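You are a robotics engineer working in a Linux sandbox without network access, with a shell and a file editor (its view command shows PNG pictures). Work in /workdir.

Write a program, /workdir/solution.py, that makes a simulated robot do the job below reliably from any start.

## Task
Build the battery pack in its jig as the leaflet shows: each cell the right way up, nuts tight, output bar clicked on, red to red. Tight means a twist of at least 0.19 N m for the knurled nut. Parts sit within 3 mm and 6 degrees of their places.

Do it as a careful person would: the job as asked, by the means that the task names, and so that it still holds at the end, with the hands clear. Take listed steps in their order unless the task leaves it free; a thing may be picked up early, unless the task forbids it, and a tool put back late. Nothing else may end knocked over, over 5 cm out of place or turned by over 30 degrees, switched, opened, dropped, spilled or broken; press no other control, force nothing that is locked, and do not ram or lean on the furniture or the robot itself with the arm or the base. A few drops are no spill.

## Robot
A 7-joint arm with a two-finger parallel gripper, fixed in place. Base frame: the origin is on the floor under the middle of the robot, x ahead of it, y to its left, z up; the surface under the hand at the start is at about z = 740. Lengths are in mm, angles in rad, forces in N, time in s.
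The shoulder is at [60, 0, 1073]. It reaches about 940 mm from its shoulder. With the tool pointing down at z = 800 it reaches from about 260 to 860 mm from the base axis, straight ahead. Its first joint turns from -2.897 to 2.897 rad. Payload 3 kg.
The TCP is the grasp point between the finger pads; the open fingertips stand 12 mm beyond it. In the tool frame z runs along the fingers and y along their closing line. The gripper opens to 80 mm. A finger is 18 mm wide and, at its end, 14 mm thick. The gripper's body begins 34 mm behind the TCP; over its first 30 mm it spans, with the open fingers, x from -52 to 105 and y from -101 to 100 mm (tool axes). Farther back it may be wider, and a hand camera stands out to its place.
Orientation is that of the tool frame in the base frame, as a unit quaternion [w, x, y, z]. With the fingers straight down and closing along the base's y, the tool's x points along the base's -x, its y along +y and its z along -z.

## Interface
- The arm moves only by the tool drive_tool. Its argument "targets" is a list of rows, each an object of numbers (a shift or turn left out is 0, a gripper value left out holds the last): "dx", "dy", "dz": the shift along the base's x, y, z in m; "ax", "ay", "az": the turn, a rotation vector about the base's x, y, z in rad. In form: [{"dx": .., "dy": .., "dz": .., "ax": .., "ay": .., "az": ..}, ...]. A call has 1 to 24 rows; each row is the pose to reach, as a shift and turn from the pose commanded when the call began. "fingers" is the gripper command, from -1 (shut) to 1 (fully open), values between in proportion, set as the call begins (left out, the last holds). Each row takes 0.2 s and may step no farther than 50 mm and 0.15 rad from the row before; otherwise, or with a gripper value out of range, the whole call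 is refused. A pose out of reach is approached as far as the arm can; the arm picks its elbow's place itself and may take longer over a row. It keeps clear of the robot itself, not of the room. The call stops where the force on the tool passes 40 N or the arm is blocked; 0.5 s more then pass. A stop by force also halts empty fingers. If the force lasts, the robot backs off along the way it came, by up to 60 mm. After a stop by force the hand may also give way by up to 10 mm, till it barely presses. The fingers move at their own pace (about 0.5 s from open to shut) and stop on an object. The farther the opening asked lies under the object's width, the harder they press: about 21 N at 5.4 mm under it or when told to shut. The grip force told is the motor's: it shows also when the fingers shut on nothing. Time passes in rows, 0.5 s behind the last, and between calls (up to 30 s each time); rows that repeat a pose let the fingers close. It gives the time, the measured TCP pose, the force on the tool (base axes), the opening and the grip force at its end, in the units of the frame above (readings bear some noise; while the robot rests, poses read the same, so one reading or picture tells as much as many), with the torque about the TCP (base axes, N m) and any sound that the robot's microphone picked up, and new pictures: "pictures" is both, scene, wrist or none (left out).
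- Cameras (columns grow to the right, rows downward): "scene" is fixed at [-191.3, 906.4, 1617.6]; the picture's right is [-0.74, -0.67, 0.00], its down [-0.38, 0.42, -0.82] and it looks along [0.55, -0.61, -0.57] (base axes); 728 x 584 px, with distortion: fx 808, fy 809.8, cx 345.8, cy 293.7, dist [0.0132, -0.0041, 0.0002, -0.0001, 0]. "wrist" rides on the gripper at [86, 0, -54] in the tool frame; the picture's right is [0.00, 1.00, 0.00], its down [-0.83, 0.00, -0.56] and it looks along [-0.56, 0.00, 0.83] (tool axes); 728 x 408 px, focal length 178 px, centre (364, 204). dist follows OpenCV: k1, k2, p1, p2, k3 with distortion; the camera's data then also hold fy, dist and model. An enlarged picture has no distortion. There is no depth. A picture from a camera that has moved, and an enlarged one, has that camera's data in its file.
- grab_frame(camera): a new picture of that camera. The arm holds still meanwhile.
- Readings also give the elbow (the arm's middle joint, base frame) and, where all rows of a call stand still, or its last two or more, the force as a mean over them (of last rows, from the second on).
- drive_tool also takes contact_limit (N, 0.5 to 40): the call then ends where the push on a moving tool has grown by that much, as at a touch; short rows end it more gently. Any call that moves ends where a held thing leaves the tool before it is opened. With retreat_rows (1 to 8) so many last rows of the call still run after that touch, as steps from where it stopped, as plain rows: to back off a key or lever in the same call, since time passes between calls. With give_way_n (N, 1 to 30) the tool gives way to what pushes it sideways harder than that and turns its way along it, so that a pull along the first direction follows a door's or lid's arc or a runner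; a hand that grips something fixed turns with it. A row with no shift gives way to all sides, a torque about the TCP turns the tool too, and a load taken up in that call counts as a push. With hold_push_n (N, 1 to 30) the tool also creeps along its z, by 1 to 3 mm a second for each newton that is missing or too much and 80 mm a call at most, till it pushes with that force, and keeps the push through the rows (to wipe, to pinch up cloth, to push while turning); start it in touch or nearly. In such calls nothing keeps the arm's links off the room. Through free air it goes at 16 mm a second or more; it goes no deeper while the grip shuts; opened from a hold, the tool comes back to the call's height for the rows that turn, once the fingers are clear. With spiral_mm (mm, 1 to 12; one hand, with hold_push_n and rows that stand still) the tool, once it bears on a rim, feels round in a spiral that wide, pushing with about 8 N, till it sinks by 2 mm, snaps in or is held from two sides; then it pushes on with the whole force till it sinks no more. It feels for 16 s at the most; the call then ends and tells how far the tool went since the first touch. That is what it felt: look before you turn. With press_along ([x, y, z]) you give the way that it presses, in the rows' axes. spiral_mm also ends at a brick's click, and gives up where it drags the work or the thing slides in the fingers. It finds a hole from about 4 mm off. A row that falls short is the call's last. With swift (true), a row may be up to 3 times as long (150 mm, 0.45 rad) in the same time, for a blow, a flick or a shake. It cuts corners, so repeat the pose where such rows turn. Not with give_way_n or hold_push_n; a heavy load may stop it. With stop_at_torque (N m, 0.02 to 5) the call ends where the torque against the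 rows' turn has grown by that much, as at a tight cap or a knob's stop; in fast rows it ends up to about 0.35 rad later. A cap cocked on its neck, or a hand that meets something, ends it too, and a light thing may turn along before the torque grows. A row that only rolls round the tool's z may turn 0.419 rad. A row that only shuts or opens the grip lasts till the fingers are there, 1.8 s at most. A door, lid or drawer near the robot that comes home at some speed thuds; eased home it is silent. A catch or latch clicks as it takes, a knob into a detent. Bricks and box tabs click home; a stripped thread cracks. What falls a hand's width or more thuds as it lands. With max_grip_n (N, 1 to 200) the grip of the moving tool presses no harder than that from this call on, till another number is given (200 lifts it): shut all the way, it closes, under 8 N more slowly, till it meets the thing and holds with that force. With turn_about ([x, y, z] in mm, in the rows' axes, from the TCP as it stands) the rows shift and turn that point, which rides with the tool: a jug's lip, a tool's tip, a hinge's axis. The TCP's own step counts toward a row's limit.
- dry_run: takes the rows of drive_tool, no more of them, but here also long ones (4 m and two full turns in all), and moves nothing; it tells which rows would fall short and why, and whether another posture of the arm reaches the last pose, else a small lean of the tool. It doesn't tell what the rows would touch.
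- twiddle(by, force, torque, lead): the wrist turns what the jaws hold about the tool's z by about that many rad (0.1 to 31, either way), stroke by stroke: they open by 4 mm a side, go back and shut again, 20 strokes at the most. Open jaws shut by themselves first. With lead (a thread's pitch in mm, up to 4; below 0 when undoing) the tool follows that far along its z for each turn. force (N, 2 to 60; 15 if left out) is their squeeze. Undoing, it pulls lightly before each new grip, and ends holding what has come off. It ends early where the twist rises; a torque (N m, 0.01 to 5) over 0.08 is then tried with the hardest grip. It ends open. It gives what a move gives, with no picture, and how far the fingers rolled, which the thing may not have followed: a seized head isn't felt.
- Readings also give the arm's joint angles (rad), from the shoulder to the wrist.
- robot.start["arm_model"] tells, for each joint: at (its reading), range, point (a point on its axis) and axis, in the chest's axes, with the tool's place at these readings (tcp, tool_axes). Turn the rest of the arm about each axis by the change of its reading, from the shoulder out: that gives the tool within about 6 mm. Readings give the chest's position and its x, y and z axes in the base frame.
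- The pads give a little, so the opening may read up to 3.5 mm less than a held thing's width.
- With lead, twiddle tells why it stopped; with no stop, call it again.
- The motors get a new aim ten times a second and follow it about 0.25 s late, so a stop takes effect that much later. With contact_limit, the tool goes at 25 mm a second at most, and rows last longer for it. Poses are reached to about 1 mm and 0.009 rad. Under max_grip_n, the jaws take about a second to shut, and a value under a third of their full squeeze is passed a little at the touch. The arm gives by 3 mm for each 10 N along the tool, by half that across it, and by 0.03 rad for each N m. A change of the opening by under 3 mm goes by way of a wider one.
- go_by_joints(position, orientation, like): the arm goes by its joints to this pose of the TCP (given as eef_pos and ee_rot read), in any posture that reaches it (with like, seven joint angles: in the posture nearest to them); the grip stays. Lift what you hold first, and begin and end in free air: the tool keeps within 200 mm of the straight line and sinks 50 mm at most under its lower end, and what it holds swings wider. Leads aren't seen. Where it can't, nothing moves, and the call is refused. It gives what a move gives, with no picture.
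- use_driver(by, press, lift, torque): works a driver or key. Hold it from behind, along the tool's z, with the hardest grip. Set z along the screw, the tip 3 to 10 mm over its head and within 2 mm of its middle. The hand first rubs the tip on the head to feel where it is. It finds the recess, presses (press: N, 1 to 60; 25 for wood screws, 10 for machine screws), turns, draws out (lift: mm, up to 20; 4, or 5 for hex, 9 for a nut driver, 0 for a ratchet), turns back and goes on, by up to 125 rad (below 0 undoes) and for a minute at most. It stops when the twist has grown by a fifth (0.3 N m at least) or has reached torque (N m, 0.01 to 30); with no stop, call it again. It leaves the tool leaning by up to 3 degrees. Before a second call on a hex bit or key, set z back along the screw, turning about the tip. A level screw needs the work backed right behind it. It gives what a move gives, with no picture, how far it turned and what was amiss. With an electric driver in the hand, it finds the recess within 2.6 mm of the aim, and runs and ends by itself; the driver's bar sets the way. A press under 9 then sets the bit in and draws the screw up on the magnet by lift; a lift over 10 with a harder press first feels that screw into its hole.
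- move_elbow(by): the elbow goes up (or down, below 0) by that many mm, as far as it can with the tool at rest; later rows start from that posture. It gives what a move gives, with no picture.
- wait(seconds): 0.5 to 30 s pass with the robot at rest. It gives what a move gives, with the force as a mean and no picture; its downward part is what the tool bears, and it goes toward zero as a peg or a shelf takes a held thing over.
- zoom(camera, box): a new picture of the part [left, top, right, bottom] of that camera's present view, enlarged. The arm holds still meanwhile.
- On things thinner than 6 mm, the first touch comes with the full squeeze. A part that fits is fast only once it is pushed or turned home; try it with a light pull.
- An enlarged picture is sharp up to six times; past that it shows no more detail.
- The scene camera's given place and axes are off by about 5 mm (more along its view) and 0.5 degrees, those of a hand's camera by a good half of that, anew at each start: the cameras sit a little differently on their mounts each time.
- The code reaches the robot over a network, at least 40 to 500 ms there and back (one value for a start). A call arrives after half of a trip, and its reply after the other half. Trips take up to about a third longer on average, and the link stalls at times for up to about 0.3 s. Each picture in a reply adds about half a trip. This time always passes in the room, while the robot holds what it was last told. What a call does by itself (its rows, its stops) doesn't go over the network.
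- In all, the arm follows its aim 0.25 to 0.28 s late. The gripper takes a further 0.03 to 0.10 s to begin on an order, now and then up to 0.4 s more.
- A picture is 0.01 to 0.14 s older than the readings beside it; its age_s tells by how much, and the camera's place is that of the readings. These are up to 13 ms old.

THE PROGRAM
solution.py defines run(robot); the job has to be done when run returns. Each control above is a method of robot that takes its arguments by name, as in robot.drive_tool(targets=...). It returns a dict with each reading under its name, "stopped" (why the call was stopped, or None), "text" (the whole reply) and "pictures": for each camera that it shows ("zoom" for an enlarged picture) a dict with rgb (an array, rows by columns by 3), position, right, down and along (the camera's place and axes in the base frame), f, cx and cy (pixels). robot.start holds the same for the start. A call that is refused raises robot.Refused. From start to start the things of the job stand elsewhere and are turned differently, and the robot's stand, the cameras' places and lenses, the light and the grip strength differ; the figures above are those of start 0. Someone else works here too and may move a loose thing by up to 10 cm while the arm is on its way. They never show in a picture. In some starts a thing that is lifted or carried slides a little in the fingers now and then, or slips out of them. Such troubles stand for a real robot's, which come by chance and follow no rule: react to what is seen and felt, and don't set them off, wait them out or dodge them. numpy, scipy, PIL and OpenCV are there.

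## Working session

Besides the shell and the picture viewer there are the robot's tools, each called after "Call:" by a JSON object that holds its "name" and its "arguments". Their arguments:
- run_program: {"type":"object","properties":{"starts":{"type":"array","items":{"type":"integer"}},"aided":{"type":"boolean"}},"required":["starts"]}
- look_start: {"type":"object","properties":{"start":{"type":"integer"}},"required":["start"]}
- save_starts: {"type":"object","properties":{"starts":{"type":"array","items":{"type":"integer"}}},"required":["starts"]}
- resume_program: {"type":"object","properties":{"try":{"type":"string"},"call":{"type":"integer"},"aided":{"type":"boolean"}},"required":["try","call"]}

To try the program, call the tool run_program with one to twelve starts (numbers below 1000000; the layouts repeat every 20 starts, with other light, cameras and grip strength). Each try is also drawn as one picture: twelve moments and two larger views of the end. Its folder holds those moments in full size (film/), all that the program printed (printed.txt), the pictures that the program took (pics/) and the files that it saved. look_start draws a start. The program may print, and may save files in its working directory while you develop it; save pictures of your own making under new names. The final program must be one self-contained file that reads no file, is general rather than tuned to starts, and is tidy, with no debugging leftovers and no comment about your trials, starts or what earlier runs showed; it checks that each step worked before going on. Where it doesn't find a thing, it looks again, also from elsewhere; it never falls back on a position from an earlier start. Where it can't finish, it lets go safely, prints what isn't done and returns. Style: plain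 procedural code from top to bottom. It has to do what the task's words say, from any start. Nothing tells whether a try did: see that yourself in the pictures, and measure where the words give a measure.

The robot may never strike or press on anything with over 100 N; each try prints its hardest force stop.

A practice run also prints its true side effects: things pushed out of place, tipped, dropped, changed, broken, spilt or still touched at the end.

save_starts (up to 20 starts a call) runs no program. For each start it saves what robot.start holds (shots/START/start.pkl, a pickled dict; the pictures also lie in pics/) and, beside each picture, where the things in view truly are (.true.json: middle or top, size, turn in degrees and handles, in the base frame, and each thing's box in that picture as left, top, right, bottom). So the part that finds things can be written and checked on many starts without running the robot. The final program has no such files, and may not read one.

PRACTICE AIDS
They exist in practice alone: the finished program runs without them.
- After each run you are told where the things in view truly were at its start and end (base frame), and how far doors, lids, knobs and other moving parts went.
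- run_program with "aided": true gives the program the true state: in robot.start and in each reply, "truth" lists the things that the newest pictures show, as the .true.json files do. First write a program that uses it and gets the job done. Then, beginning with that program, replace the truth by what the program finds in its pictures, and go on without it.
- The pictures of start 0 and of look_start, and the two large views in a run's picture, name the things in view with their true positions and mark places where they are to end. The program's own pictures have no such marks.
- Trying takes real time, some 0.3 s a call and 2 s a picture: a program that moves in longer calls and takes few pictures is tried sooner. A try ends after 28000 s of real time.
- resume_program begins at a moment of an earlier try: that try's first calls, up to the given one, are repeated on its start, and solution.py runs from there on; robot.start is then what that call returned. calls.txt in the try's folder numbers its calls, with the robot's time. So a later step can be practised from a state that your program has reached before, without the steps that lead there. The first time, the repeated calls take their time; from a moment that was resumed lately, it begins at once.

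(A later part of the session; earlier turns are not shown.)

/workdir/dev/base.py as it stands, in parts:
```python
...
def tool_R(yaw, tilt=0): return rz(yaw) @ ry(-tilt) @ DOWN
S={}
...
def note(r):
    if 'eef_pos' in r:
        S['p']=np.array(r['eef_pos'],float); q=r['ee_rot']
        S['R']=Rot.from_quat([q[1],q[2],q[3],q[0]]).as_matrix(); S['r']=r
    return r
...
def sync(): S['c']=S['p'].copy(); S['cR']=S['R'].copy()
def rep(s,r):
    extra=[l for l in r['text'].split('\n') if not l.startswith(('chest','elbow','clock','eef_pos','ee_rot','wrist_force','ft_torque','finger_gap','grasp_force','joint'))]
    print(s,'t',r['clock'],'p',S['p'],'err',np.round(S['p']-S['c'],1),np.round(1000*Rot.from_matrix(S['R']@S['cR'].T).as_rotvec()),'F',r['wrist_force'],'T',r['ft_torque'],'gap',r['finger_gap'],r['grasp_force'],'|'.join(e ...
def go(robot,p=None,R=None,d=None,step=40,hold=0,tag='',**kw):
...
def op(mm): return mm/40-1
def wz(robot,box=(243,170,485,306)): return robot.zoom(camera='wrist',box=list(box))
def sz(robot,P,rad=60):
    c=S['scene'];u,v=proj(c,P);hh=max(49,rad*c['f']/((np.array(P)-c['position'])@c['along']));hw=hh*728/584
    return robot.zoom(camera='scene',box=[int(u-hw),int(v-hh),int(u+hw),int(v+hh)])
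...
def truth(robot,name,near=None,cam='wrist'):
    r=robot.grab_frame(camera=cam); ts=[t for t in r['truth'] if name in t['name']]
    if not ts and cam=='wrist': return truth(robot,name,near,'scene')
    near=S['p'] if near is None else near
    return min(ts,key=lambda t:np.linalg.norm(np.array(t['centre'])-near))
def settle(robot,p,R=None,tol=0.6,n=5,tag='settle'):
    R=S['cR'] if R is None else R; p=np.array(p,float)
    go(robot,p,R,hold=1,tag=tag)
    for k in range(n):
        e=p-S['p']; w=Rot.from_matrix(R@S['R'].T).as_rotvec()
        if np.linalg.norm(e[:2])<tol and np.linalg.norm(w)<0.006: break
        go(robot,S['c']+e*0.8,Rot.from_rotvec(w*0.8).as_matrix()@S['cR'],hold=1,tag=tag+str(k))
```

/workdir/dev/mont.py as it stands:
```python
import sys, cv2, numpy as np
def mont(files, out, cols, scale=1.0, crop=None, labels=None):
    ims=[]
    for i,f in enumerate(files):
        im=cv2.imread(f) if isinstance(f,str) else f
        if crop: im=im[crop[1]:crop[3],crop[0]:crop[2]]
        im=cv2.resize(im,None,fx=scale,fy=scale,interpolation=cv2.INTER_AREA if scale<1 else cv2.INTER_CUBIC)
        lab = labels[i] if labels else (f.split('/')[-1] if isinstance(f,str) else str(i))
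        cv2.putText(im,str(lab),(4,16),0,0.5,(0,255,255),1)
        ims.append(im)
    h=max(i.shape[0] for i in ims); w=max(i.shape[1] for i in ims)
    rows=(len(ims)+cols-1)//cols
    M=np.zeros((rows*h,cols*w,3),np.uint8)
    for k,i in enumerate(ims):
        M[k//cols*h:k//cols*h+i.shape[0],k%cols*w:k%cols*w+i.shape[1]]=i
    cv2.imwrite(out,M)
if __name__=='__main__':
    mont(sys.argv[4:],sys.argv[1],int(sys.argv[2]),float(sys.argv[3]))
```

```bash
cd /workdir; tail -2 runs/009_start0/calls.txt; python3 dev/mont.py dev/m1.png 3 0.7 $(ls runs/009_start0/pics/*zoom*.png); cat dev/base.py > solution.py; cat >> solution.py <<'E'
def run(robot):
    note(robot.start); sync(); S['scene']=robot.grab_frame(camera='scene')['pictures']['scene']
    for name,c,yw,x in (('black',(592,-176,746),-81,-40.5),('blue',(460,-35,740),-131,0),('red',(465,-223,740),-58,40.5)):
        c=np.array(c,float)
        R=tool_R(np.radians(yw+180))   # closing along the long side
        go(robot,[c[0],c[1],900],R,fingers=op(30))
        settle(robot,c+[0,0,50],R,tol=0.7)
        go(robot,d=[0,0,-28],contact_limit=5,tag='down')
        go(robot,fingers=-1,tag='shut')
        go(robot,[c[0],c[1],900],R,tag='lift')
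        t=truth(robot,name); print(t, S['p']); wz(robot)
        R=tool_R(np.radians(yw+180-t['yaw']-90))
        go(robot,[620.2,120.2+x,900],R)
        settle(robot,[620.2,120.2+x,860],R)
        t=truth(robot,name); print(t, S['p']); wz(robot)
        off=np.array(t['centre'])-S['p']; off[2]=0
        settle(robot,np.array([620.2,120.2+x,852])-off,R)
        go(robot,d=[0,0,-20],contact_limit=6,step=3,tag='insert')
        t=truth(robot,name); print(t, S['p']); sz(robot,[620,120,820],80)
        go(robot,fingers=op(26),tag='open')
        go(robot,d=[0,0,65])
        t=truth(robot,name); print(t, S['p'])
    wz(robot,(121,68,607,340)); sz(robot,[620,120,820],80)
    R=tool_R(np.radians(-81+180))
    go(robot,[727,-155,900],R,fingers=1)
    settle(robot,[727,-155,790],R,tol=0.7)
    wz(robot,(121,68,607,340))
    go(robot,d=[0,0,-28],contact_limit=5,tag='down')
    go(robot,fingers=-1,tag='shut')
    go(robot,[727,-155,900],R,tag='lift')
    t=truth(robot,'lid'); print(t, S['p']); wz(robot,(121,68,607,340))
    R=tool_R(np.pi/2)
    go(robot,[620.2,120.2,900],R)
    settle(robot,[620.2,120.2,875],R)
    t=truth(robot,'lid'); print(t, S['p']); wz(robot,(121,68,607,340)); sz(robot,[620,120,840],80)
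    off=np.array(t['centre'])-S['p']; off[2]=0
    settle(robot,np.array([620.2,120.2,862])-off,R)
    go(robot,d=[0,0,-40],contact_limit=10,step=3,tag='insert')
    t=truth(robot,'lid'); print(t, S['p']); wz(robot,(121,68,607,340)); sz(robot,[620,120,820],80)
    go(robot,fingers=1,tag='open')
    go(robot,d=[0,0,85])
    t=truth(robot,'lid'); print(t, S['p']); wz(robot,(121,68,607,340)); sz(robot,[620,120,820],80)
E
```

```text
139 192.8 s zoom
140 193.1 s zoom
```

View /workdir/dev/m1.png

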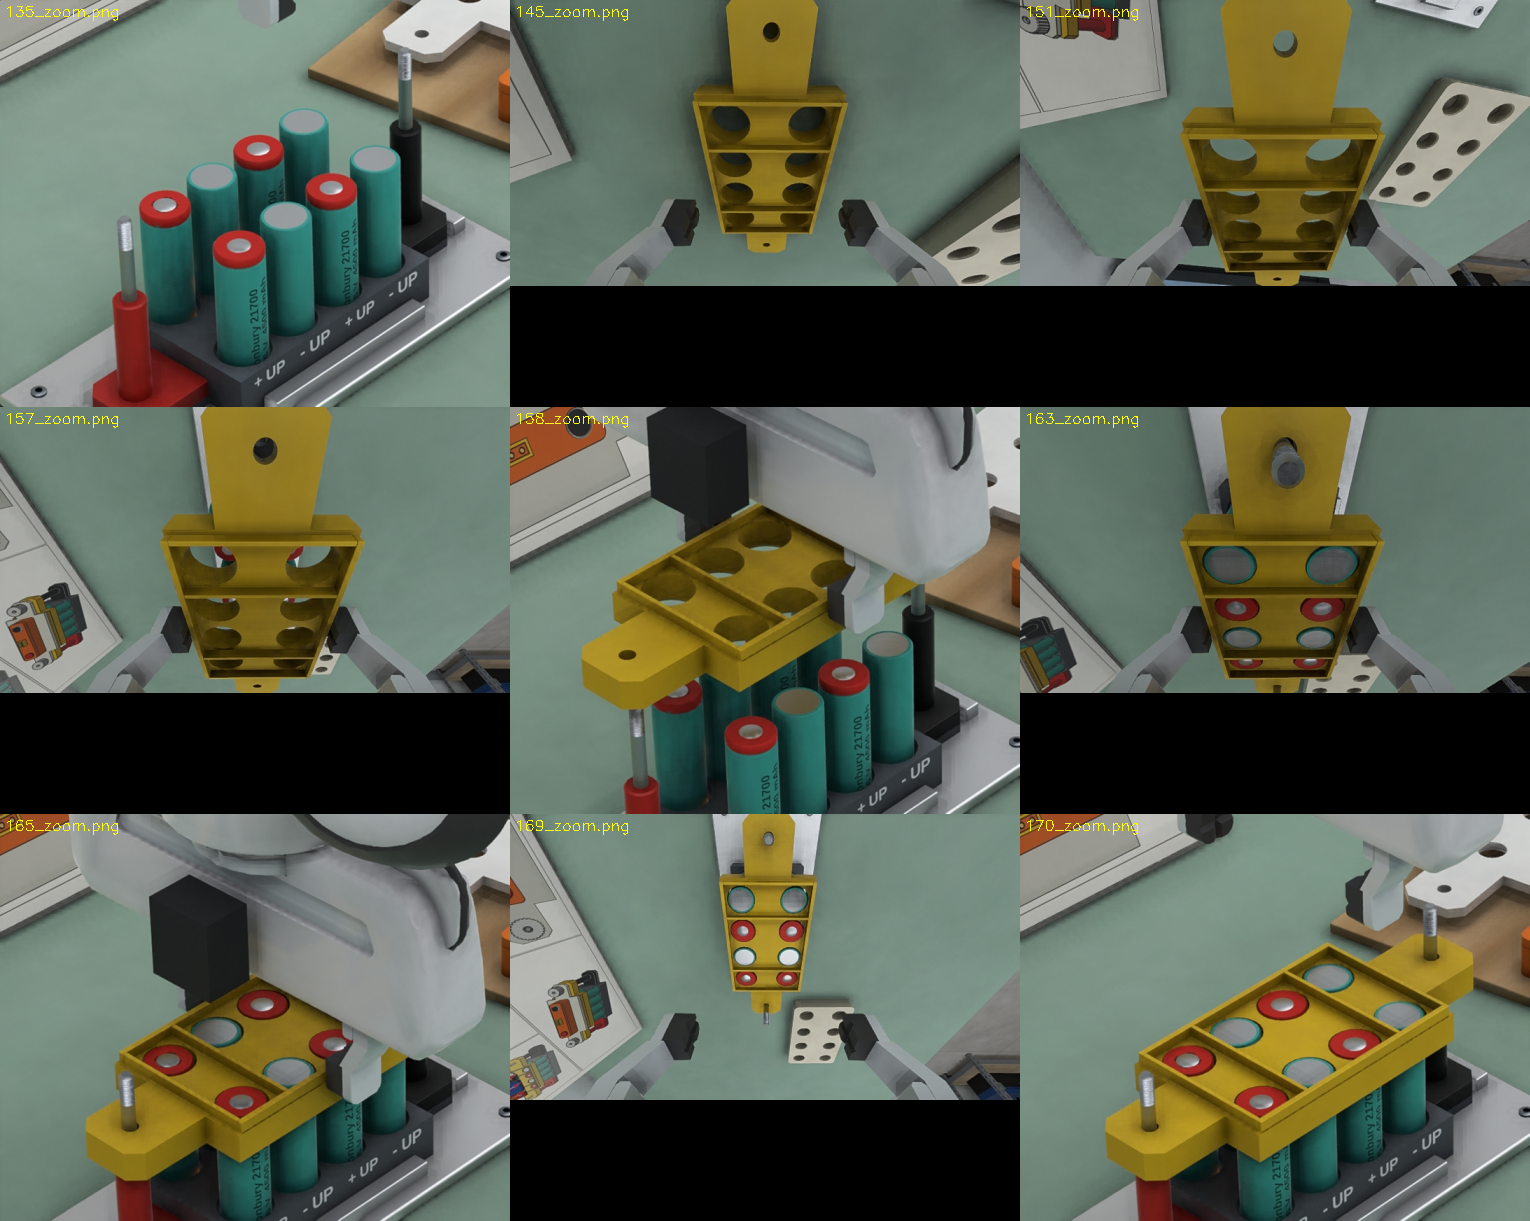

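Call:
{"name": "resume_program", "arguments": {"try": "009_start0", "call": 140, "aided": true}}

```text
start 0: the program ran to its end; ended at 301 s after 106 calls; force stops 0; side effects: none; picture: runs/010_start0/film.png
truly, at the start (base frame, mm): lithium cell middle [608.0, 538.0, 775.0], turned 73.0 degrees; lithium cell middle [549.0, 345.0, 780.0], turned -89.0 degrees; lithium cell middle [492.0, 392.0, 780.0], turned -89.0 degrees; lithium cell middle [547.0, 439.0, 780.0], turned -89.0 degrees; lithium cell middle [493.0, 298.0, 780.0], turned -89.0 degrees; lithium cell middle [548.0, 392.0, 780.0], turned -89.0 degrees; lithium cell middle [493.0, 345.0, 780.0], turned -89.0 degrees; lithium cell middle [549.0, 298.0, 780.0], turned -89.0 degrees; upper holder middle [734.0, 342.0, 749.0], turned -79.0 degrees; red bus bar middle [465.0, -223.0, 753.0], turned -58.0 degrees; blue bus bar middle [460.0, -35.0, 753.0], turned -131.0 degrees; black bus bar middle [592.0, -176.0, 759.0], turned -81.0 degrees; pack lid middle [727.0, -155.0, 756.0], turned -81.0 degrees; knurled nut middle [666.0, -215.0, 753.0], turned -81.0 degrees; knurled nut middle [629.0, -308.0, 751.0], turned 20.0 degrees; output bar middle [650.0, -114.0, 760.0], turned -81.0 degrees
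truly, at the end (base frame, mm): lithium cell middle [641.0, 161.0, 785.0], turned 73.0 degrees; lithium cell middle [599.0, 161.0, 785.0], turned -90.0 degrees; lithium cell middle [641.0, 134.0, 785.0], turned -90.0 degrees; lithium cell middle [599.0, 134.0, 785.0], turned -90.0 degrees; lithium cell middle [599.0, 107.0, 785.0], turned -90.0 degrees; lithium cell middle [599.0, 80.0, 785.0], turned -90.0 degrees; upper holder middle [620.0, 120.0, 815.0], turned -90.0 degrees; red bus bar middle [621.0, 161.0, 833.0], turned -90.0 degrees; blue bus bar middle [621.0, 120.0, 833.0], turned -90.0 degrees; black bus bar middle [620.0, 80.0, 833.0], turned -91.0 degrees; pack lid middle [620.0, 121.0, 829.0], turned -90.0 degrees; knurled nut middle [666.0, -215.0, 753.0], turned -81.0 degrees; knurled nut middle [629.0, -308.0, 751.0], turned 20.0 degrees; output bar middle [650.0, -114.0, 760.0], turned -81.0 degrees; cell holder middle [620.0, 120.0, 796.0], turned -90.0 degrees; cell stand middle [520.0, 368.0, 749.0], turned -89.0 degrees
47.0]} [619.2 156.8 906.5]
 t 278.6 p [ 726.9 -154.8  900.4] err [-0.1  0.2  0.4] [-3. -0.  4.] F [0.5, 0.2, 0.1] T [0.0, 0.0, 0.0] gap 80.2 0.1 
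settle t 280.9 p [ 727.3 -154.5  790.4] err [0.3 0.5 0.4] [-1. -2.  1.] F [0.1, 0.0, 0.7] T [0.04, -0.01, -0.06] gap 80.2 0.0 
down t 282.9 p [ 727.2 -156.1  761.8] err [ 0.2 -1.1 -0.2] [-1. -2.  1.] F [0.2, 0.1, 0.7] T [0.02, 0.0, 0.0] gap 80.2 0.0 
shut t 284.5 p [ 727.3 -156.1  762. ] err [ 0.3 -1.1  0. ] [-1. -2.  1.] F [-0.1, 0.6, -0.3] T [-0.02, -0.01, 0.02] gap 71.6 21.2 mean force: [-0.15, -0.14, 0.26]
lift t 286.0 p [ 729.1 -156.5  900.6] err [ 2.1 -1.5  0.6] [3. 3. 1.] F [-0.7, 0.3, -1.0] T [0.0, 0.0, 0.0] gap 71.6 20.8 
{'name': 'pack lid', 'centre': [729.0, -156.0, 896.0], 'size': [192.0, 72.0, 5.0], 'yaw': -81.0, 'tilt': 0, 'foot_top_z': [893.0, 899.0]} [ 729.1 -156.5  900.6]
 t 288.8 p [620.3 117.6 899.8] err [ 0.1 -2.6 -0.2] [ 1. -4.  3.] F [-0.1, -0.7, -0.3] T [0.04, 0.02, -0.04] gap 71.6 20.9 
settle t 289.8 p [621.6 118.1 874.5] err [ 1.4 -2.1 -0.5] [ 4. -4.  3.] F [-0.5, 0.7, -0.9] T [0.0, -0.01, -0.01] gap 71.6 21.0 
settle0 t 290.9 p [620.4 120.7 875.2] err [ 1.3 -1.2 -0.2] [ 1. -1.  5.] F [0.4, 0.1, -1.1] T [0.02, 0.0, 0.01] gap 71.6 21.0 
{'name': 'pack lid', 'centre': [620.0, 121.0, 870.0], 'size': [192.0, 72.0, 5.0], 'yaw': -90.0, 'tilt': 0, 'foot_top_z': [867.0, 873.0]} [620.4 120.7 875.2]
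settle t 292.7 p [620.9 118.9 862.3] err [ 0.3 -1.   0.3] [ 3. -3.  3.] F [0.2, -0.7, -1.3] T [-0.02, 0.02, -0.03] gap 71.6 21.0 
settle0 t 293.8 p [620.2 120.3 863.2] err [-0.2 -0.4  1.4] [-1.  1.  5.] F [0.3, 0.0, -0.3] T [0.0, 0.04, 0.0] gap 71.6 20.9 
insert t 296.9 p [620.1 120.3 834.8] err [-0.3 -0.4 13. ] [-5. -4.  4.] F [0.2, -3.3, 0.6] T [0.02, -0.08, -0.01] gap 71.6 20.8 stopped in row 12: the force on the tool changed by as much as was asked; the commanded pose now lies on the row's line, as far along as the tool got
{'name': 'pack lid', 'centre': [620.0, 121.0, 829.0], 'size': [192.0, 72.0, 5.0], 'yaw': -90.0, 'tilt': 0, 'foot_top_z': [827.0, 832.0]} [620.1 120.3 834.8]
open t 298.7 p [620.2 121.6 834.7] err [ 0.1  1.3 -0.1] [6. 6. 1.] F [0.9, 0.1, 0.5] T [0.02, 0.01, 0.05] gap 80.0 0.1 mean force: [-0.13, -0.49, -0.01]
 t 300.0 p [618.8 120.4 922. ] err [-1.3  0.1  2.2] [7. 4. 1.] F [0.6, 0.4, 0.2] T [0.01, -0.01, -0.01] gap 80.0 0.1 
{'name': 'pack lid', 'centre': [620.0, 121.0, 829.0], 'size': [192.0, 72.0, 5.0], 'yaw': -90.0, 'tilt': 0, 'foot_top_z': [827.0, 832.0]} [618.8 120.4 922. ]
```

```bash
cd /workdir; grep -E "^(\{|insert|down|shut|open)" runs/010_start0/printed.txt | cut -c1-200; tail -1 runs/010_start0/calls.txt; python3 dev/mont.py dev/m1.png 4 0.55 $(ls runs/010_start0/pics/*zoom*.png | tail -17)
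```

```text
down t 200.0 p [ 591.6 -178.4  768.6] err [-1.2  0.2 -0.4] [ 3. -2.  3.] F [-0.5, 0.4, -0.5] T [-0.01, 0.03, -0.01] gap 29.9 0.1 
shut t 201.4 p [ 591.5 -178.4  768.6] err [-1.3  0.2 -0.4] [ 4. -1.  3.] F [1.0, -0.2, 0.8] T [0.02, 0.01, 0.0] gap 11.1 20.9 mean force: [-0.13, -0.01, 0.16]
{'name': 'black bus bar', 'centre': [591.0, -174.0, 894.0], 'size': [24.0, 64.0, 27.0], 'yaw': -81.0, 'tilt': 0, 'foot_top_z': [880.0, 907.0]} [ 591.5 -176.1  902.8]
{'name': 'black bus bar', 'centre': [621.0, 82.0, 850.0], 'size': [24.0, 64.0, 27.0], 'yaw': -90.0, 'tilt': 0, 'foot_top_z': [836.0, 863.0]} [620.6  79.7 859. ]
insert t 215.2 p [620.   76.8 842.7] err [ 1.2 -1.8 11.2] [-1. -0.  2.] F [-0.2, 0.0, 1.7] T [0.03, 0.03, 0.01] gap 11.1 21.2 stopped in row 5: the force on the tool changed by as much as was asked; t
{'name': 'black bus bar', 'centre': [620.0, 79.0, 834.0], 'size': [24.0, 64.0, 27.0], 'yaw': -90.0, 'tilt': 0, 'foot_top_z': [820.0, 847.0]} [620.   76.8 842.7]
open t 216.8 p [620.   76.9 842.7] err [0.  0.1 0. ] [0. 0. 0.] F [0.2, -0.3, -0.6] T [-0.01, 0.04, 0.0] gap 26.3 0.0 mean force: [-0.29, 0.09, 0.18]
{'name': 'black bus bar', 'centre': [620.0, 79.0, 833.0], 'size': [24.0, 64.0, 27.0], 'yaw': -90.0, 'tilt': 0, 'foot_top_z': [820.0, 847.0]} [619.3  77.5 905.7]
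down t 225.5 p [461.1 -34.2 761.6] err [ 2.   1.2 -0.1] [-2. -1. -3.] F [0.6, 0.7, -0.1] T [-0.02, -0.02, 0.04] gap 30.2 0.0 
shut t 226.8 p [461.  -34.2 761.4] err [ 1.9  1.2 -0.3] [-0. -0. -3.] F [-0.5, 0.0, -0.3] T [-0.02, 0.01, -0.01] gap 11.2 20.2 mean force: [-0.31, 0.26, -0.11]
{'name': 'blue bus bar', 'centre': [459.0, -31.0, 893.0], 'size': [50.0, 64.0, 27.0], 'yaw': -131.0, 'tilt': 0, 'foot_top_z': [880.0, 907.0]} [459.9 -29.9 899.9]
{'name': 'blue bus bar', 'centre': [620.0, 119.0, 852.0], 'size': [50.0, 64.0, 27.0], 'yaw': -90.0, 'tilt': 0, 'foot_top_z': [838.0, 865.0]} [620.4 119.8 860. ]
insert t 241.8 p [620.1 120.5 841.4] err [-0.6  0.9  8.7] [-1. -4.  1.] F [0.3, 0.1, 0.9] T [0.01, -0.03, -0.04] gap 11.2 20.2 stopped in row 6: the force on the tool changed by as much as was asked; 
{'name': 'blue bus bar', 'centre': [620.0, 119.0, 833.0], 'size': [50.0, 64.0, 27.0], 'yaw': -90.0, 'tilt': 0, 'foot_top_z': [820.0, 847.0]} [620.1 120.5 841.4]
open t 243.4 p [620.1 120.5 841.4] err [0. 0. 0.] [0. 0. 0.] F [-0.4, -0.4, 0.0] T [0.0, -0.03, 0.01] gap 26.2 0.0 mean force: [-0.13, -0.2, -0.38]
{'name': 'blue bus bar', 'centre': [620.0, 119.0, 833.0], 'size': [50.0, 64.0, 27.0], 'yaw': -90.0, 'tilt': 0, 'foot_top_z': [820.0, 847.0]} [621.9 118.5 905.8]
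down t 256.3 p [ 464.7 -224.1  761.5] err [ 0.3 -0.9  0.3] [-3.  2. -3.] F [0.6, 0.6, -0.8] T [-0.03, 0.02, 0.01] gap 30.5 0.1 
shut t 257.3 p [ 464.8 -223.9  761.6] err [ 0.4 -0.7  0.4] [-3.  2. -3.] F [0.9, -0.2, -0.3] T [0.0, 0.02, -0.02] gap 11.2 20.7 mean force: [0.05, -0.26, -0.03]
{'name': 'red bus bar', 'centre': [465.0, -222.0, 891.0], 'size': [24.0, 64.0, 27.0], 'yaw': -58.0, 'tilt': 0, 'foot_top_z': [877.0, 904.0]} [ 465.3 -222.8  897.5]
{'name': 'red bus bar', 'centre': [620.0, 161.0, 854.0], 'size': [24.0, 64.0, 27.0], 'yaw': -90.0, 'tilt': 0, 'foot_top_z': [840.0, 868.0]} [620.4 160.5 861.9]
insert t 272.0 p [620.8 159.2 841.6] err [ 0.4 -0.5 10.3] [-2.  2. -5.] F [-0.4, 0.4, -0.9] T [-0.02, -0.01, 0.03] gap 11.2 20.9 stopped in row 5: the force on the tool changed by as much as was asked
{'name': 'red bus bar', 'centre': [621.0, 160.0, 834.0], 'size': [24.0, 64.0, 27.0], 'yaw': -90.0, 'tilt': 0, 'foot_top_z': [820.0, 847.0]} [620.8 159.2 841.6]
open t 273.6 p [621.6 158.4 841.4] err [ 0.8 -0.8 -0.2] [0. 0. 0.] F [-0.9, 0.5, 0.2] T [0.02, -0.03, -0.02] gap 26.2 0.0 mean force: [-0.13, -0.04, -0.11]
{'name': 'red bus bar', 'centre': [621.0, 160.0, 833.0], 'size': [24.0, 64.0, 27.0], 'yaw': -90.0, 'tilt': 0, 'foot_top_z': [820.0, 847.0]} [619.2 156.8 906.5]
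down t 282.9 p [ 727.2 -156.1  761.8] err [ 0.2 -1.1 -0.2] [-1. -2.  1.] F [0.2, 0.1, 0.7] T [0.02, 0.0, 0.0] gap 80.2 0.0 
shut t 284.5 p [ 727.3 -156.1  762. ] err [ 0.3 -1.1  0. ] [-1. -2.  1.] F [-0.1, 0.6, -0.3] T [-0.02, -0.01, 0.02] gap 71.6 21.2 mean force: [-0.15, -0.14, 0.26]
{'name': 'pack lid', 'centre': [729.0, -156.0, 896.0], 'size': [192.0, 72.0, 5.0], 'yaw': -81.0, 'tilt': 0, 'foot_top_z': [893.0, 899.0]} [ 729.1 -156.5  900.6]
{'name': 'pack lid', 'centre': [620.0, 121.0, 870.0], 'size': [192.0, 72.0, 5.0], 'yaw': -90.0, 'tilt': 0, 'foot_top_z': [867.0, 873.0]} [620.4 120.7 875.2]
insert t 296.9 p [620.1 120.3 834.8] err [-0.3 -0.4 13. ] [-5. -4.  4.] F [0.2, -3.3, 0.6] T [0.02, -0.08, -0.01] gap 71.6 20.8 stopped in row 12: the force on the tool changed by as much as was asked
{'name': 'pack lid', 'centre': [620.0, 121.0, 829.0], 'size': [192.0, 72.0, 5.0], 'yaw': -90.0, 'tilt': 0, 'foot_top_z': [827.0, 832.0]} [620.1 120.3 834.8]
open t 298.7 p [620.2 121.6 834.7] err [ 0.1  1.3 -0.1] [6. 6. 1.] F [0.9, 0.1, 0.5] T [0.02, 0.01, 0.05] gap 80.0 0.1 mean force: [-0.13, -0.49, -0.01]
{'name': 'pack lid', 'centre': [620.0, 121.0, 829.0], 'size': [192.0, 72.0, 5.0], 'yaw': -90.0, 'tilt': 0, 'foot_top_z': [827.0, 832.0]} [618.8 120.4 922. ]
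246 300.7 s zoom
```

View /workdir/dev/m1.png

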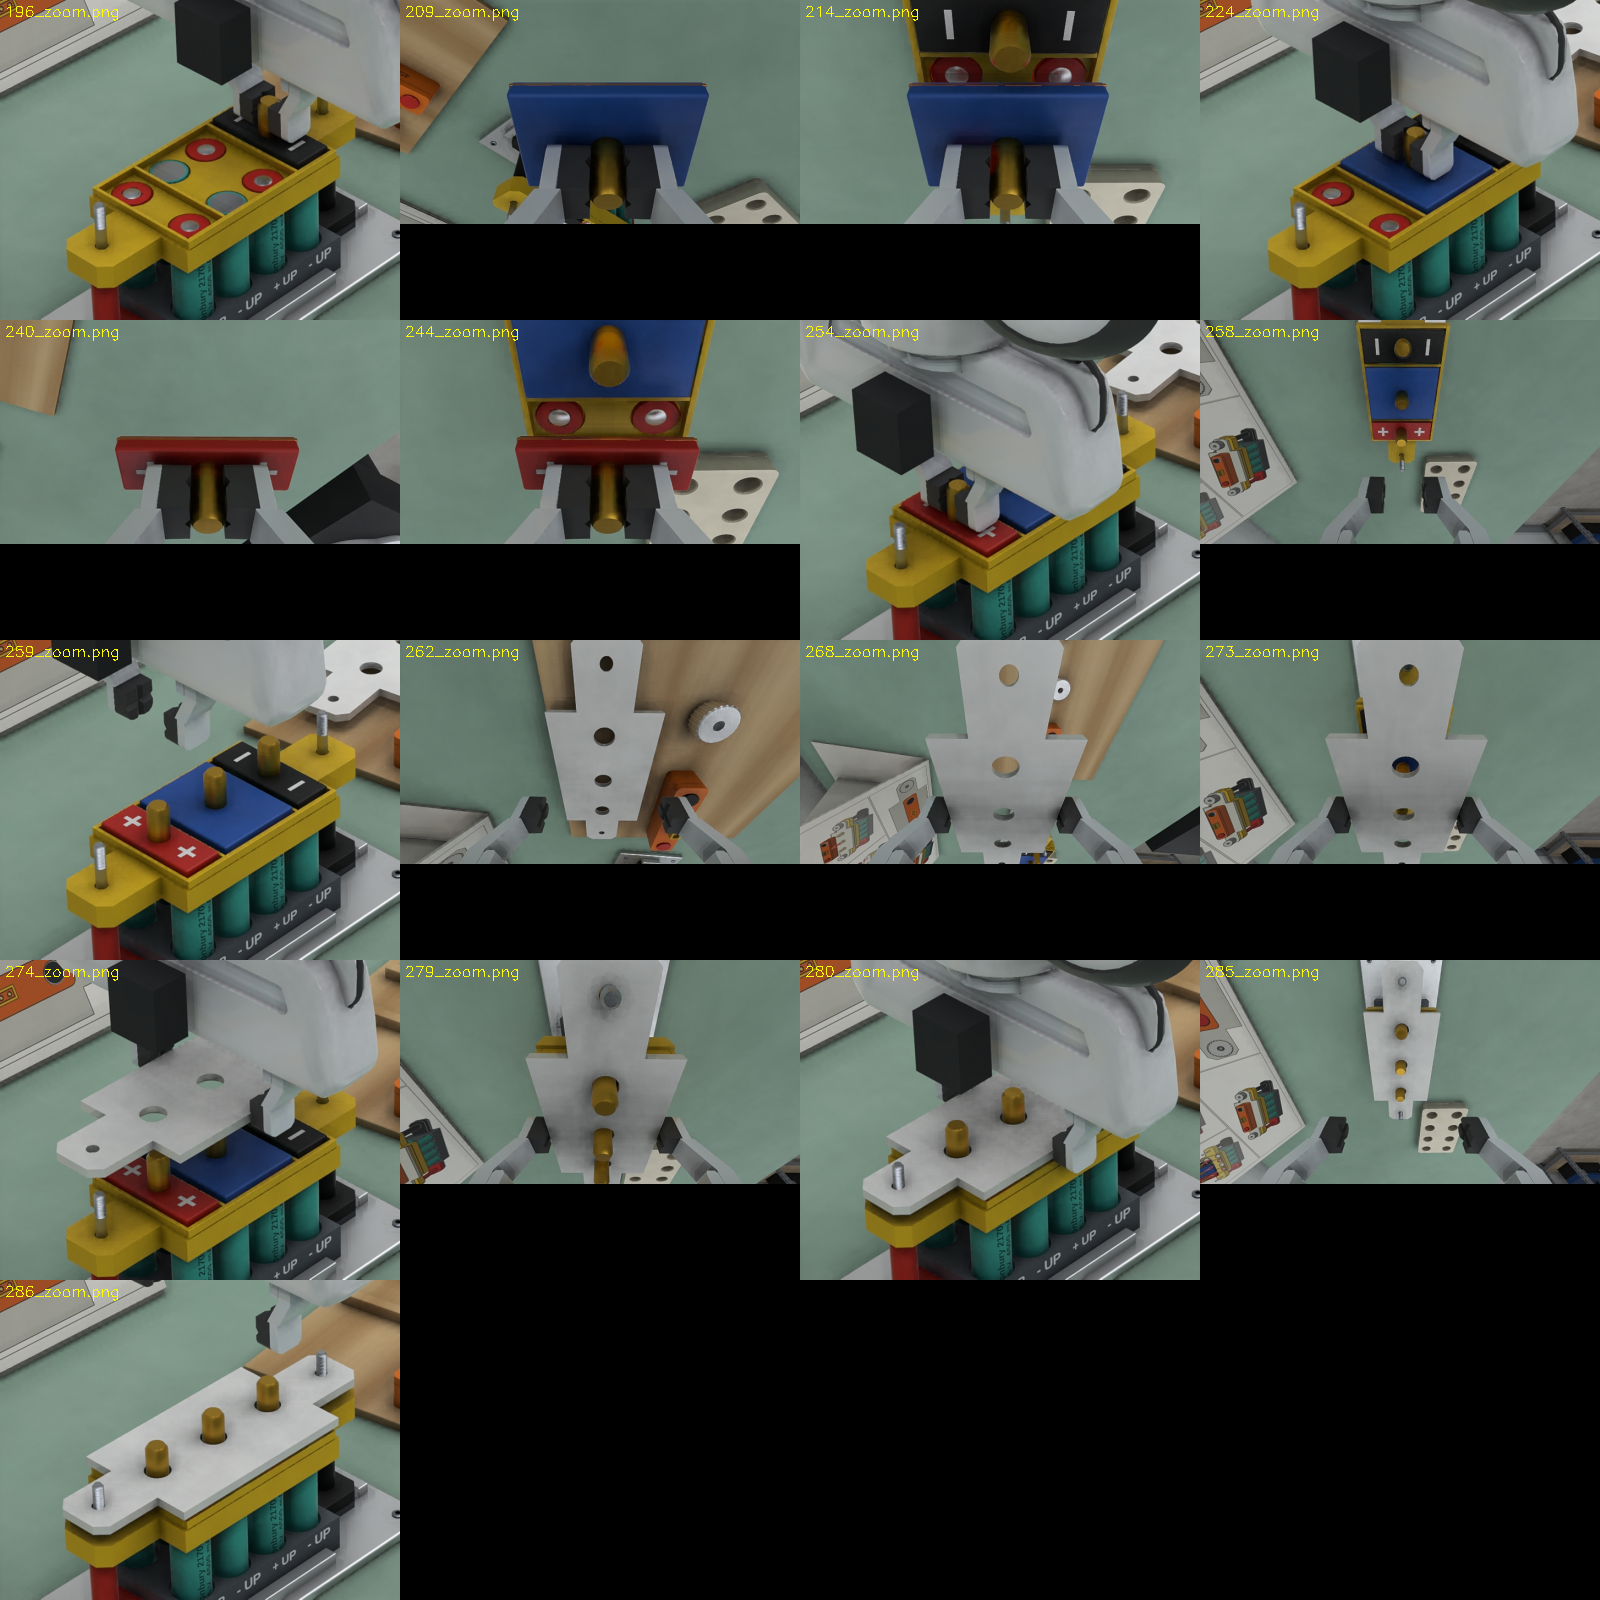

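```bash
cd /workdir; cat dev/base.py > solution.py; cat >> solution.py <<'E'
def run(robot):
    note(robot.start); sync(); S['scene']=robot.grab_frame(camera='scene')['pictures']['scene']
    c=np.array([666,-215,761.])
    R=tool_R(0)
    go(robot,[c[0],c[1],900],R,fingers=op(42))
    settle(robot,c+[0,0,25],R,tol=0.7)
    go(robot,d=[0,0,-25],contact_limit=5,tag='down')
    go(robot,fingers=-1,tag='shut')
    go(robot,[c[0],c[1],900],R,tag='lift')
    t=truth(robot,'nut'); print(t, S['p']); wz(robot)
    P=np.array([620.2,120.2-82,0])
    go(robot,P+[0,0,900],R)
    settle(robot,P+[0,0,872],R)
    t=truth(robot,'nut'); print(t, S['p']); wz(robot); sz(robot,P+[0,0,850],40)
    off=np.array(t['centre'])-S['p']; off[2]=0
    settle(robot,P+[0,0,866]-off,R,tol=0.4)
    go(robot,d=[0,0,-20],contact_limit=4,step=2,tag='insert')
    t=truth(robot,'nut'); print(t, S['p']); sz(robot,P+[0,0,850],40); wz(robot)
    for k in range(4):
        r=note(robot.twiddle(by=31,force=15,torque=0.3,lead=1.0)); rep('twiddle',r); print(r.keys())
        t=truth(robot,'nut'); print(t, S['p']); sz(robot,P+[0,0,850],40)
        sync()
        if r['stopped']: break
E
```

```text
(no output)
```

Call:
{"name": "resume_program", "arguments": {"try": "010_start0", "call": 246, "aided": true}}

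```text
start 0: the program ran to its end; ended at 572 s after 38 calls; force stops 0; side effects: none; picture: runs/011_start0/film.png
truly, at the start (base frame, mm): lithium cell middle [608.0, 538.0, 775.0], turned 73.0 degrees; lithium cell middle [549.0, 345.0, 780.0], turned -89.0 degrees; lithium cell middle [492.0, 392.0, 780.0], turned -89.0 degrees; lithium cell middle [547.0, 439.0, 780.0], turned -89.0 degrees; lithium cell middle [493.0, 298.0, 780.0], turned -89.0 degrees; lithium cell middle [548.0, 392.0, 780.0], turned -89.0 degrees; lithium cell middle [493.0, 345.0, 780.0], turned -89.0 degrees; lithium cell middle [549.0, 298.0, 780.0], turned -89.0 degrees; upper holder middle [734.0, 342.0, 749.0], turned -79.0 degrees; red bus bar middle [465.0, -223.0, 753.0], turned -58.0 degrees; blue bus bar middle [460.0, -35.0, 753.0], turned -131.0 degrees; black bus bar middle [592.0, -176.0, 759.0], turned -81.0 degrees; pack lid middle [727.0, -155.0, 756.0], turned -81.0 degrees; knurled nut middle [666.0, -215.0, 753.0], turned -81.0 degrees; knurled nut middle [629.0, -308.0, 751.0], turned 20.0 degrees; output bar middle [650.0, -114.0, 760.0], turned -81.0 degrees
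truly, at the end (base frame, mm): lithium cell middle [642.0, 160.0, 785.0], turned 73.0 degrees; lithium cell middle [599.0, 161.0, 785.0], turned -90.0 degrees; lithium cell middle [599.0, 134.0, 785.0], turned -90.0 degrees; lithium cell middle [599.0, 106.0, 785.0], turned -90.0 degrees; lithium cell middle [599.0, 80.0, 785.0], turned -90.0 degrees; upper holder middle [620.0, 120.0, 815.0], turned -90.0 degrees; red bus bar middle [621.0, 160.0, 833.0], turned -90.0 degrees; blue bus bar middle [621.0, 119.0, 833.0], turned -91.0 degrees; black bus bar middle [620.0, 79.0, 834.0], turned -91.0 degrees; pack lid middle [620.0, 119.0, 838.0], turned -91.0 degrees; knurled nut middle [619.0, 38.0, 836.0], turned 67.0 degrees; knurled nut middle [629.0, -308.0, 751.0], turned 20.0 degrees; output bar middle [650.0, -113.0, 760.0], turned -81.0 degrees; cell holder middle [620.0, 120.0, 796.0], turned -91.0 degrees; pack board middle [659.0, -171.0, 747.0], turned -81.0 degrees; leaflet middle [950.0, 144.0, 873.0], turned -92.0 degrees
t': 0, 'foot_top_z': [838.0, 853.0]} [621.   37.7 853.9]
twiddle t 385.3 p [619.3  37.8 850.8] err [-1.7  0.1 -3.1] [   13.    -5. -2283.] F [0.6, 0.1, -0.5] T [-0.02, 0.01, -0.02] gap 37.8 0.1 mean force: [0.0, 0.01, -0.08]|fingers rolled: 17.977|strokes: 7
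dict_keys(['stopped', 'text', 'clock', 'eef_pos', 'ee_rot', 'wrist_force', 'mean force', 'ft_torque', 'finger_gap', 'grasp_force', 'joint angles', 'elbow', 'chest position', 'chest axes', 'fingers rolled', 'strokes', 'truth', 'pictures'])
{'name': 'knurled nut', 'centre': [619.0, 38.0, 842.0], 'size': [25.0, 25.0, 15.0], 'yaw': -26.0, 'tilt': 0, 'foot_top_z': [835.0, 850.0]} [619.3  37.8 850.8]
twiddle t 445.3 p [619.8  37.4 848. ] err [ 0.5 -0.4 -2.8] [-5. -2. -1.] F [-0.1, 0.3, 0.9] T [-0.01, 0.02, -0.01] gap 37.8 0.1 mean force: [-0.26, 0.2, 0.04]|fingers rolled: 15.708|strokes: 6
dict_keys(['stopped', 'text', 'clock', 'eef_pos', 'ee_rot', 'wrist_force', 'mean force', 'ft_torque', 'finger_gap', 'grasp_force', 'joint angles', 'elbow', 'chest position', 'chest axes', 'fingers rolled', 'strokes', 'truth', 'pictures'])
{'name': 'knurled nut', 'centre': [620.0, 38.0, 840.0], 'size': [25.0, 25.0, 15.0], 'yaw': 154.0, 'tilt': 0, 'foot_top_z': [832.0, 847.0]} [619.8  37.4 848. ]
twiddle t 515.0 p [619.7  37.9 846.4] err [-0.1  0.5 -1.6] [  2.   5. -17.] F [-0.8, 0.6, -0.4] T [-0.02, -0.03, 0.04] gap 37.8 0.0 mean force: [0.13, 0.16, -0.46]|fingers rolled: 18.85|strokes: 7
dict_keys(['stopped', 'text', 'clock', 'eef_pos', 'ee_rot', 'wrist_force', 'mean force', 'ft_torque', 'finger_gap', 'grasp_force', 'joint angles', 'elbow', 'chest position', 'chest axes', 'fingers rolled', 'strokes', 'truth', 'pictures'])
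{'name': 'knurled nut', 'centre': [620.0, 38.0, 837.0], 'size': [25.0, 25.0, 15.0], 'yaw': 154.0, 'tilt': 0, 'foot_top_z': [829.0, 844.0]} [619.7  37.9 846.4]
twiddle t 571.9 p [619.4  37.3 845.4] err [-0.3 -0.6 -1. ] [  -8.   14. 1517.] F [-0.4, -0.3, 0.3] T [-0.01, 0.0, 0.02] gap 38.1 0.1 mean force: [-0.15, 0.02, 0.06]|fingers rolled: 11.048|strokes: 6|stopped: the twist at the wrist rose to the torque asked for
dict_keys(['stopped', 'text', 'clock', 'eef_pos', 'ee_rot', 'wrist_force', 'mean force', 'ft_torque', 'finger_gap', 'grasp_force', 'joint angles', 'elbow', 'chest position', 'chest axes', 'fingers rolled', 'strokes', 'truth', 'pictures'])
{'name': 'knurled nut', 'centre': [619.0, 38.0, 836.0], 'size': [25.0, 25.0, 15.0], 'yaw': 67.0, 'tilt': 0, 'foot_top_z': [828.0, 843.0]} [619.4  37.3 845.4]
```

```bash
cd /workdir; tail -1 runs/011_start0/calls.txt; python3 dev/mont.py dev/m1.png 4 0.55 $(ls runs/011_start0/pics/*zoom*.png | tail -9)
```

```text
284 572.3 s zoom
```

View /workdir/dev/m1.png

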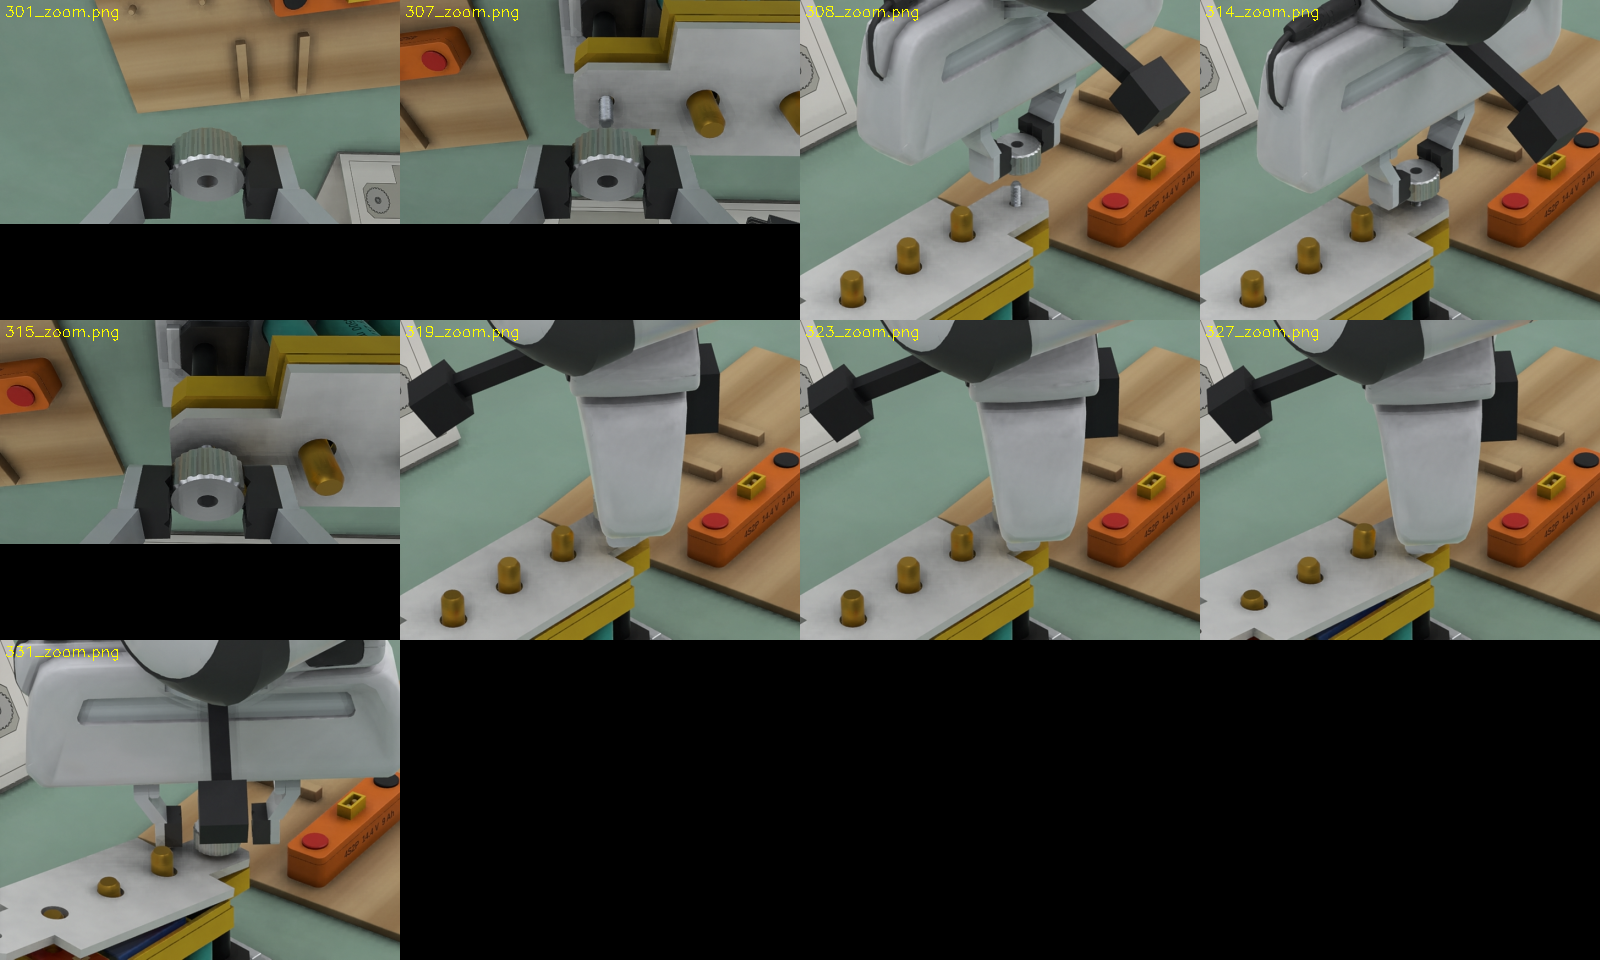

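```bash
cd /workdir; tail -22 runs/011_start0/calls.txt | tr '\n' ';'; grep -E "^(insert|\{)" runs/011_start0/printed.txt | cut -c1-200; ls runs/004_start0/pics/*zoom.png | tr '\n' ' '; python3 dev/mont.py dev/m1.png 3 0.7 $(ls runs/004_start0/pics/*zoom*.png | sed -n '18,23p')
```

```text
263 317.7 s grab_frame;264 317.9 s zoom;265 318.2 s zoom;266 319.3 s drive_tool;267 320.4 s drive_tool;268 321.5 s drive_tool;269 323.9 s drive_tool;270 324.0 s grab_frame;271 324.3 s zoom;272 324.5 s zoom;273 385.3 s twiddle;274 385.5 s grab_frame;275 385.7 s zoom;276 445.3 s twiddle;277 445.4 s grab_frame;278 445.7 s zoom;279 515.0 s twiddle;280 515.2 s grab_frame;281 515.4 s zoom;282 571.9 s twiddle;283 572.1 s grab_frame;284 572.3 s zoom;{'name': 'knurled nut', 'centre': [664.0, -214.0, 888.0], 'size': [25.0, 25.0, 15.0], 'yaw': -81.0, 'tilt': 0, 'foot_top_z': [880.0, 896.0]} [ 665.8 -214.   896.4]
{'name': 'knurled nut', 'centre': [618.0, 38.0, 863.0], 'size': [25.0, 25.0, 15.0], 'yaw': -81.0, 'tilt': 0, 'foot_top_z': [855.0, 870.0]} [619.9  38.3 871.5]
insert t 323.9 p [621.   37.7 853.9] err [0.9 0.2 6.1] [0. 0. 2.] F [0.7, 0.3, 0.2] T [-0.01, -0.01, -0.02] gap 24.1 21.8 stopped in row 8: the force on the tool changed by as much as was asked; the c
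{'name': 'knurled nut', 'centre': [620.0, 38.0, 845.0], 'size': [25.0, 25.0, 15.0], 'yaw': -80.0, 'tilt': 0, 'foot_top_z': [838.0, 853.0]} [621.   37.7 853.9]
{'name': 'knurled nut', 'centre': [619.0, 38.0, 842.0], 'size': [25.0, 25.0, 15.0], 'yaw': -26.0, 'tilt': 0, 'foot_top_z': [835.0, 850.0]} [619.3  37.8 850.8]
{'name': 'knurled nut', 'centre': [620.0, 38.0, 840.0], 'size': [25.0, 25.0, 15.0], 'yaw': 154.0, 'tilt': 0, 'foot_top_z': [832.0, 847.0]} [619.8  37.4 848. ]
{'name': 'knurled nut', 'centre': [620.0, 38.0, 837.0], 'size': [25.0, 25.0, 15.0], 'yaw': 154.0, 'tilt': 0, 'foot_top_z': [829.0, 844.0]} [619.7  37.9 846.4]
{'name': 'knurled nut', 'centre': [619.0, 38.0, 836.0], 'size': [25.0, 25.0, 15.0], 'yaw': 67.0, 'tilt': 0, 'foot_top_z': [828.0, 843.0]} [619.4  37.3 845.4]
runs/004_start0/pics/003_zoom.png runs/004_start0/pics/007_zoom.png runs/004_start0/pics/010_zoom.png runs/004_start0/pics/014_zoom.png runs/004_start0/pics/018_zoom.png runs/004_start0/pics/021_zoom.png runs/004_start0/pics/025_zoom.png runs/004_start0/pics/028_zoom.png runs/004_start0/pics/033_zoom.png runs/004_start0/pics/036_zoom.png runs/004_start0/pics/040_zoom.png runs/004_start0/pics/043_zoom.png runs/004_start0/pics/047_zoom.png runs/004_start0/pics/050_zoom.png runs/004_start0/pics/054_zoom.png runs/004_start0/pics/057_zoom.png runs/004_start0/pics/061_zoom.png runs/004_start0/pics/064_zoom.png runs/004_start0/pics/068_zoom.png runs/004_start0/pics/071_zoom.png runs/004_start0/pics/075_zoom.png runs/004_start0/pics/078_zoom.png runs/004_start0/pics/082_zoom.png runs/004_start0/pics/086_zoom.png runs/004_start0/pics/089_zoom.png runs/004_start0/pics/092_zoom.png runs/004_start0/pics/096_zoom.png runs/004_start0/pics/099_zoom.png runs/004_start0/pics/103_zoom.png runs/004_start0/pics/106_zoom.png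 runs/004_start0/pics/110_zoom.png runs/004_start0/pics/113_zoom.png runs/004_start0/pics/117_zoom.png 
```

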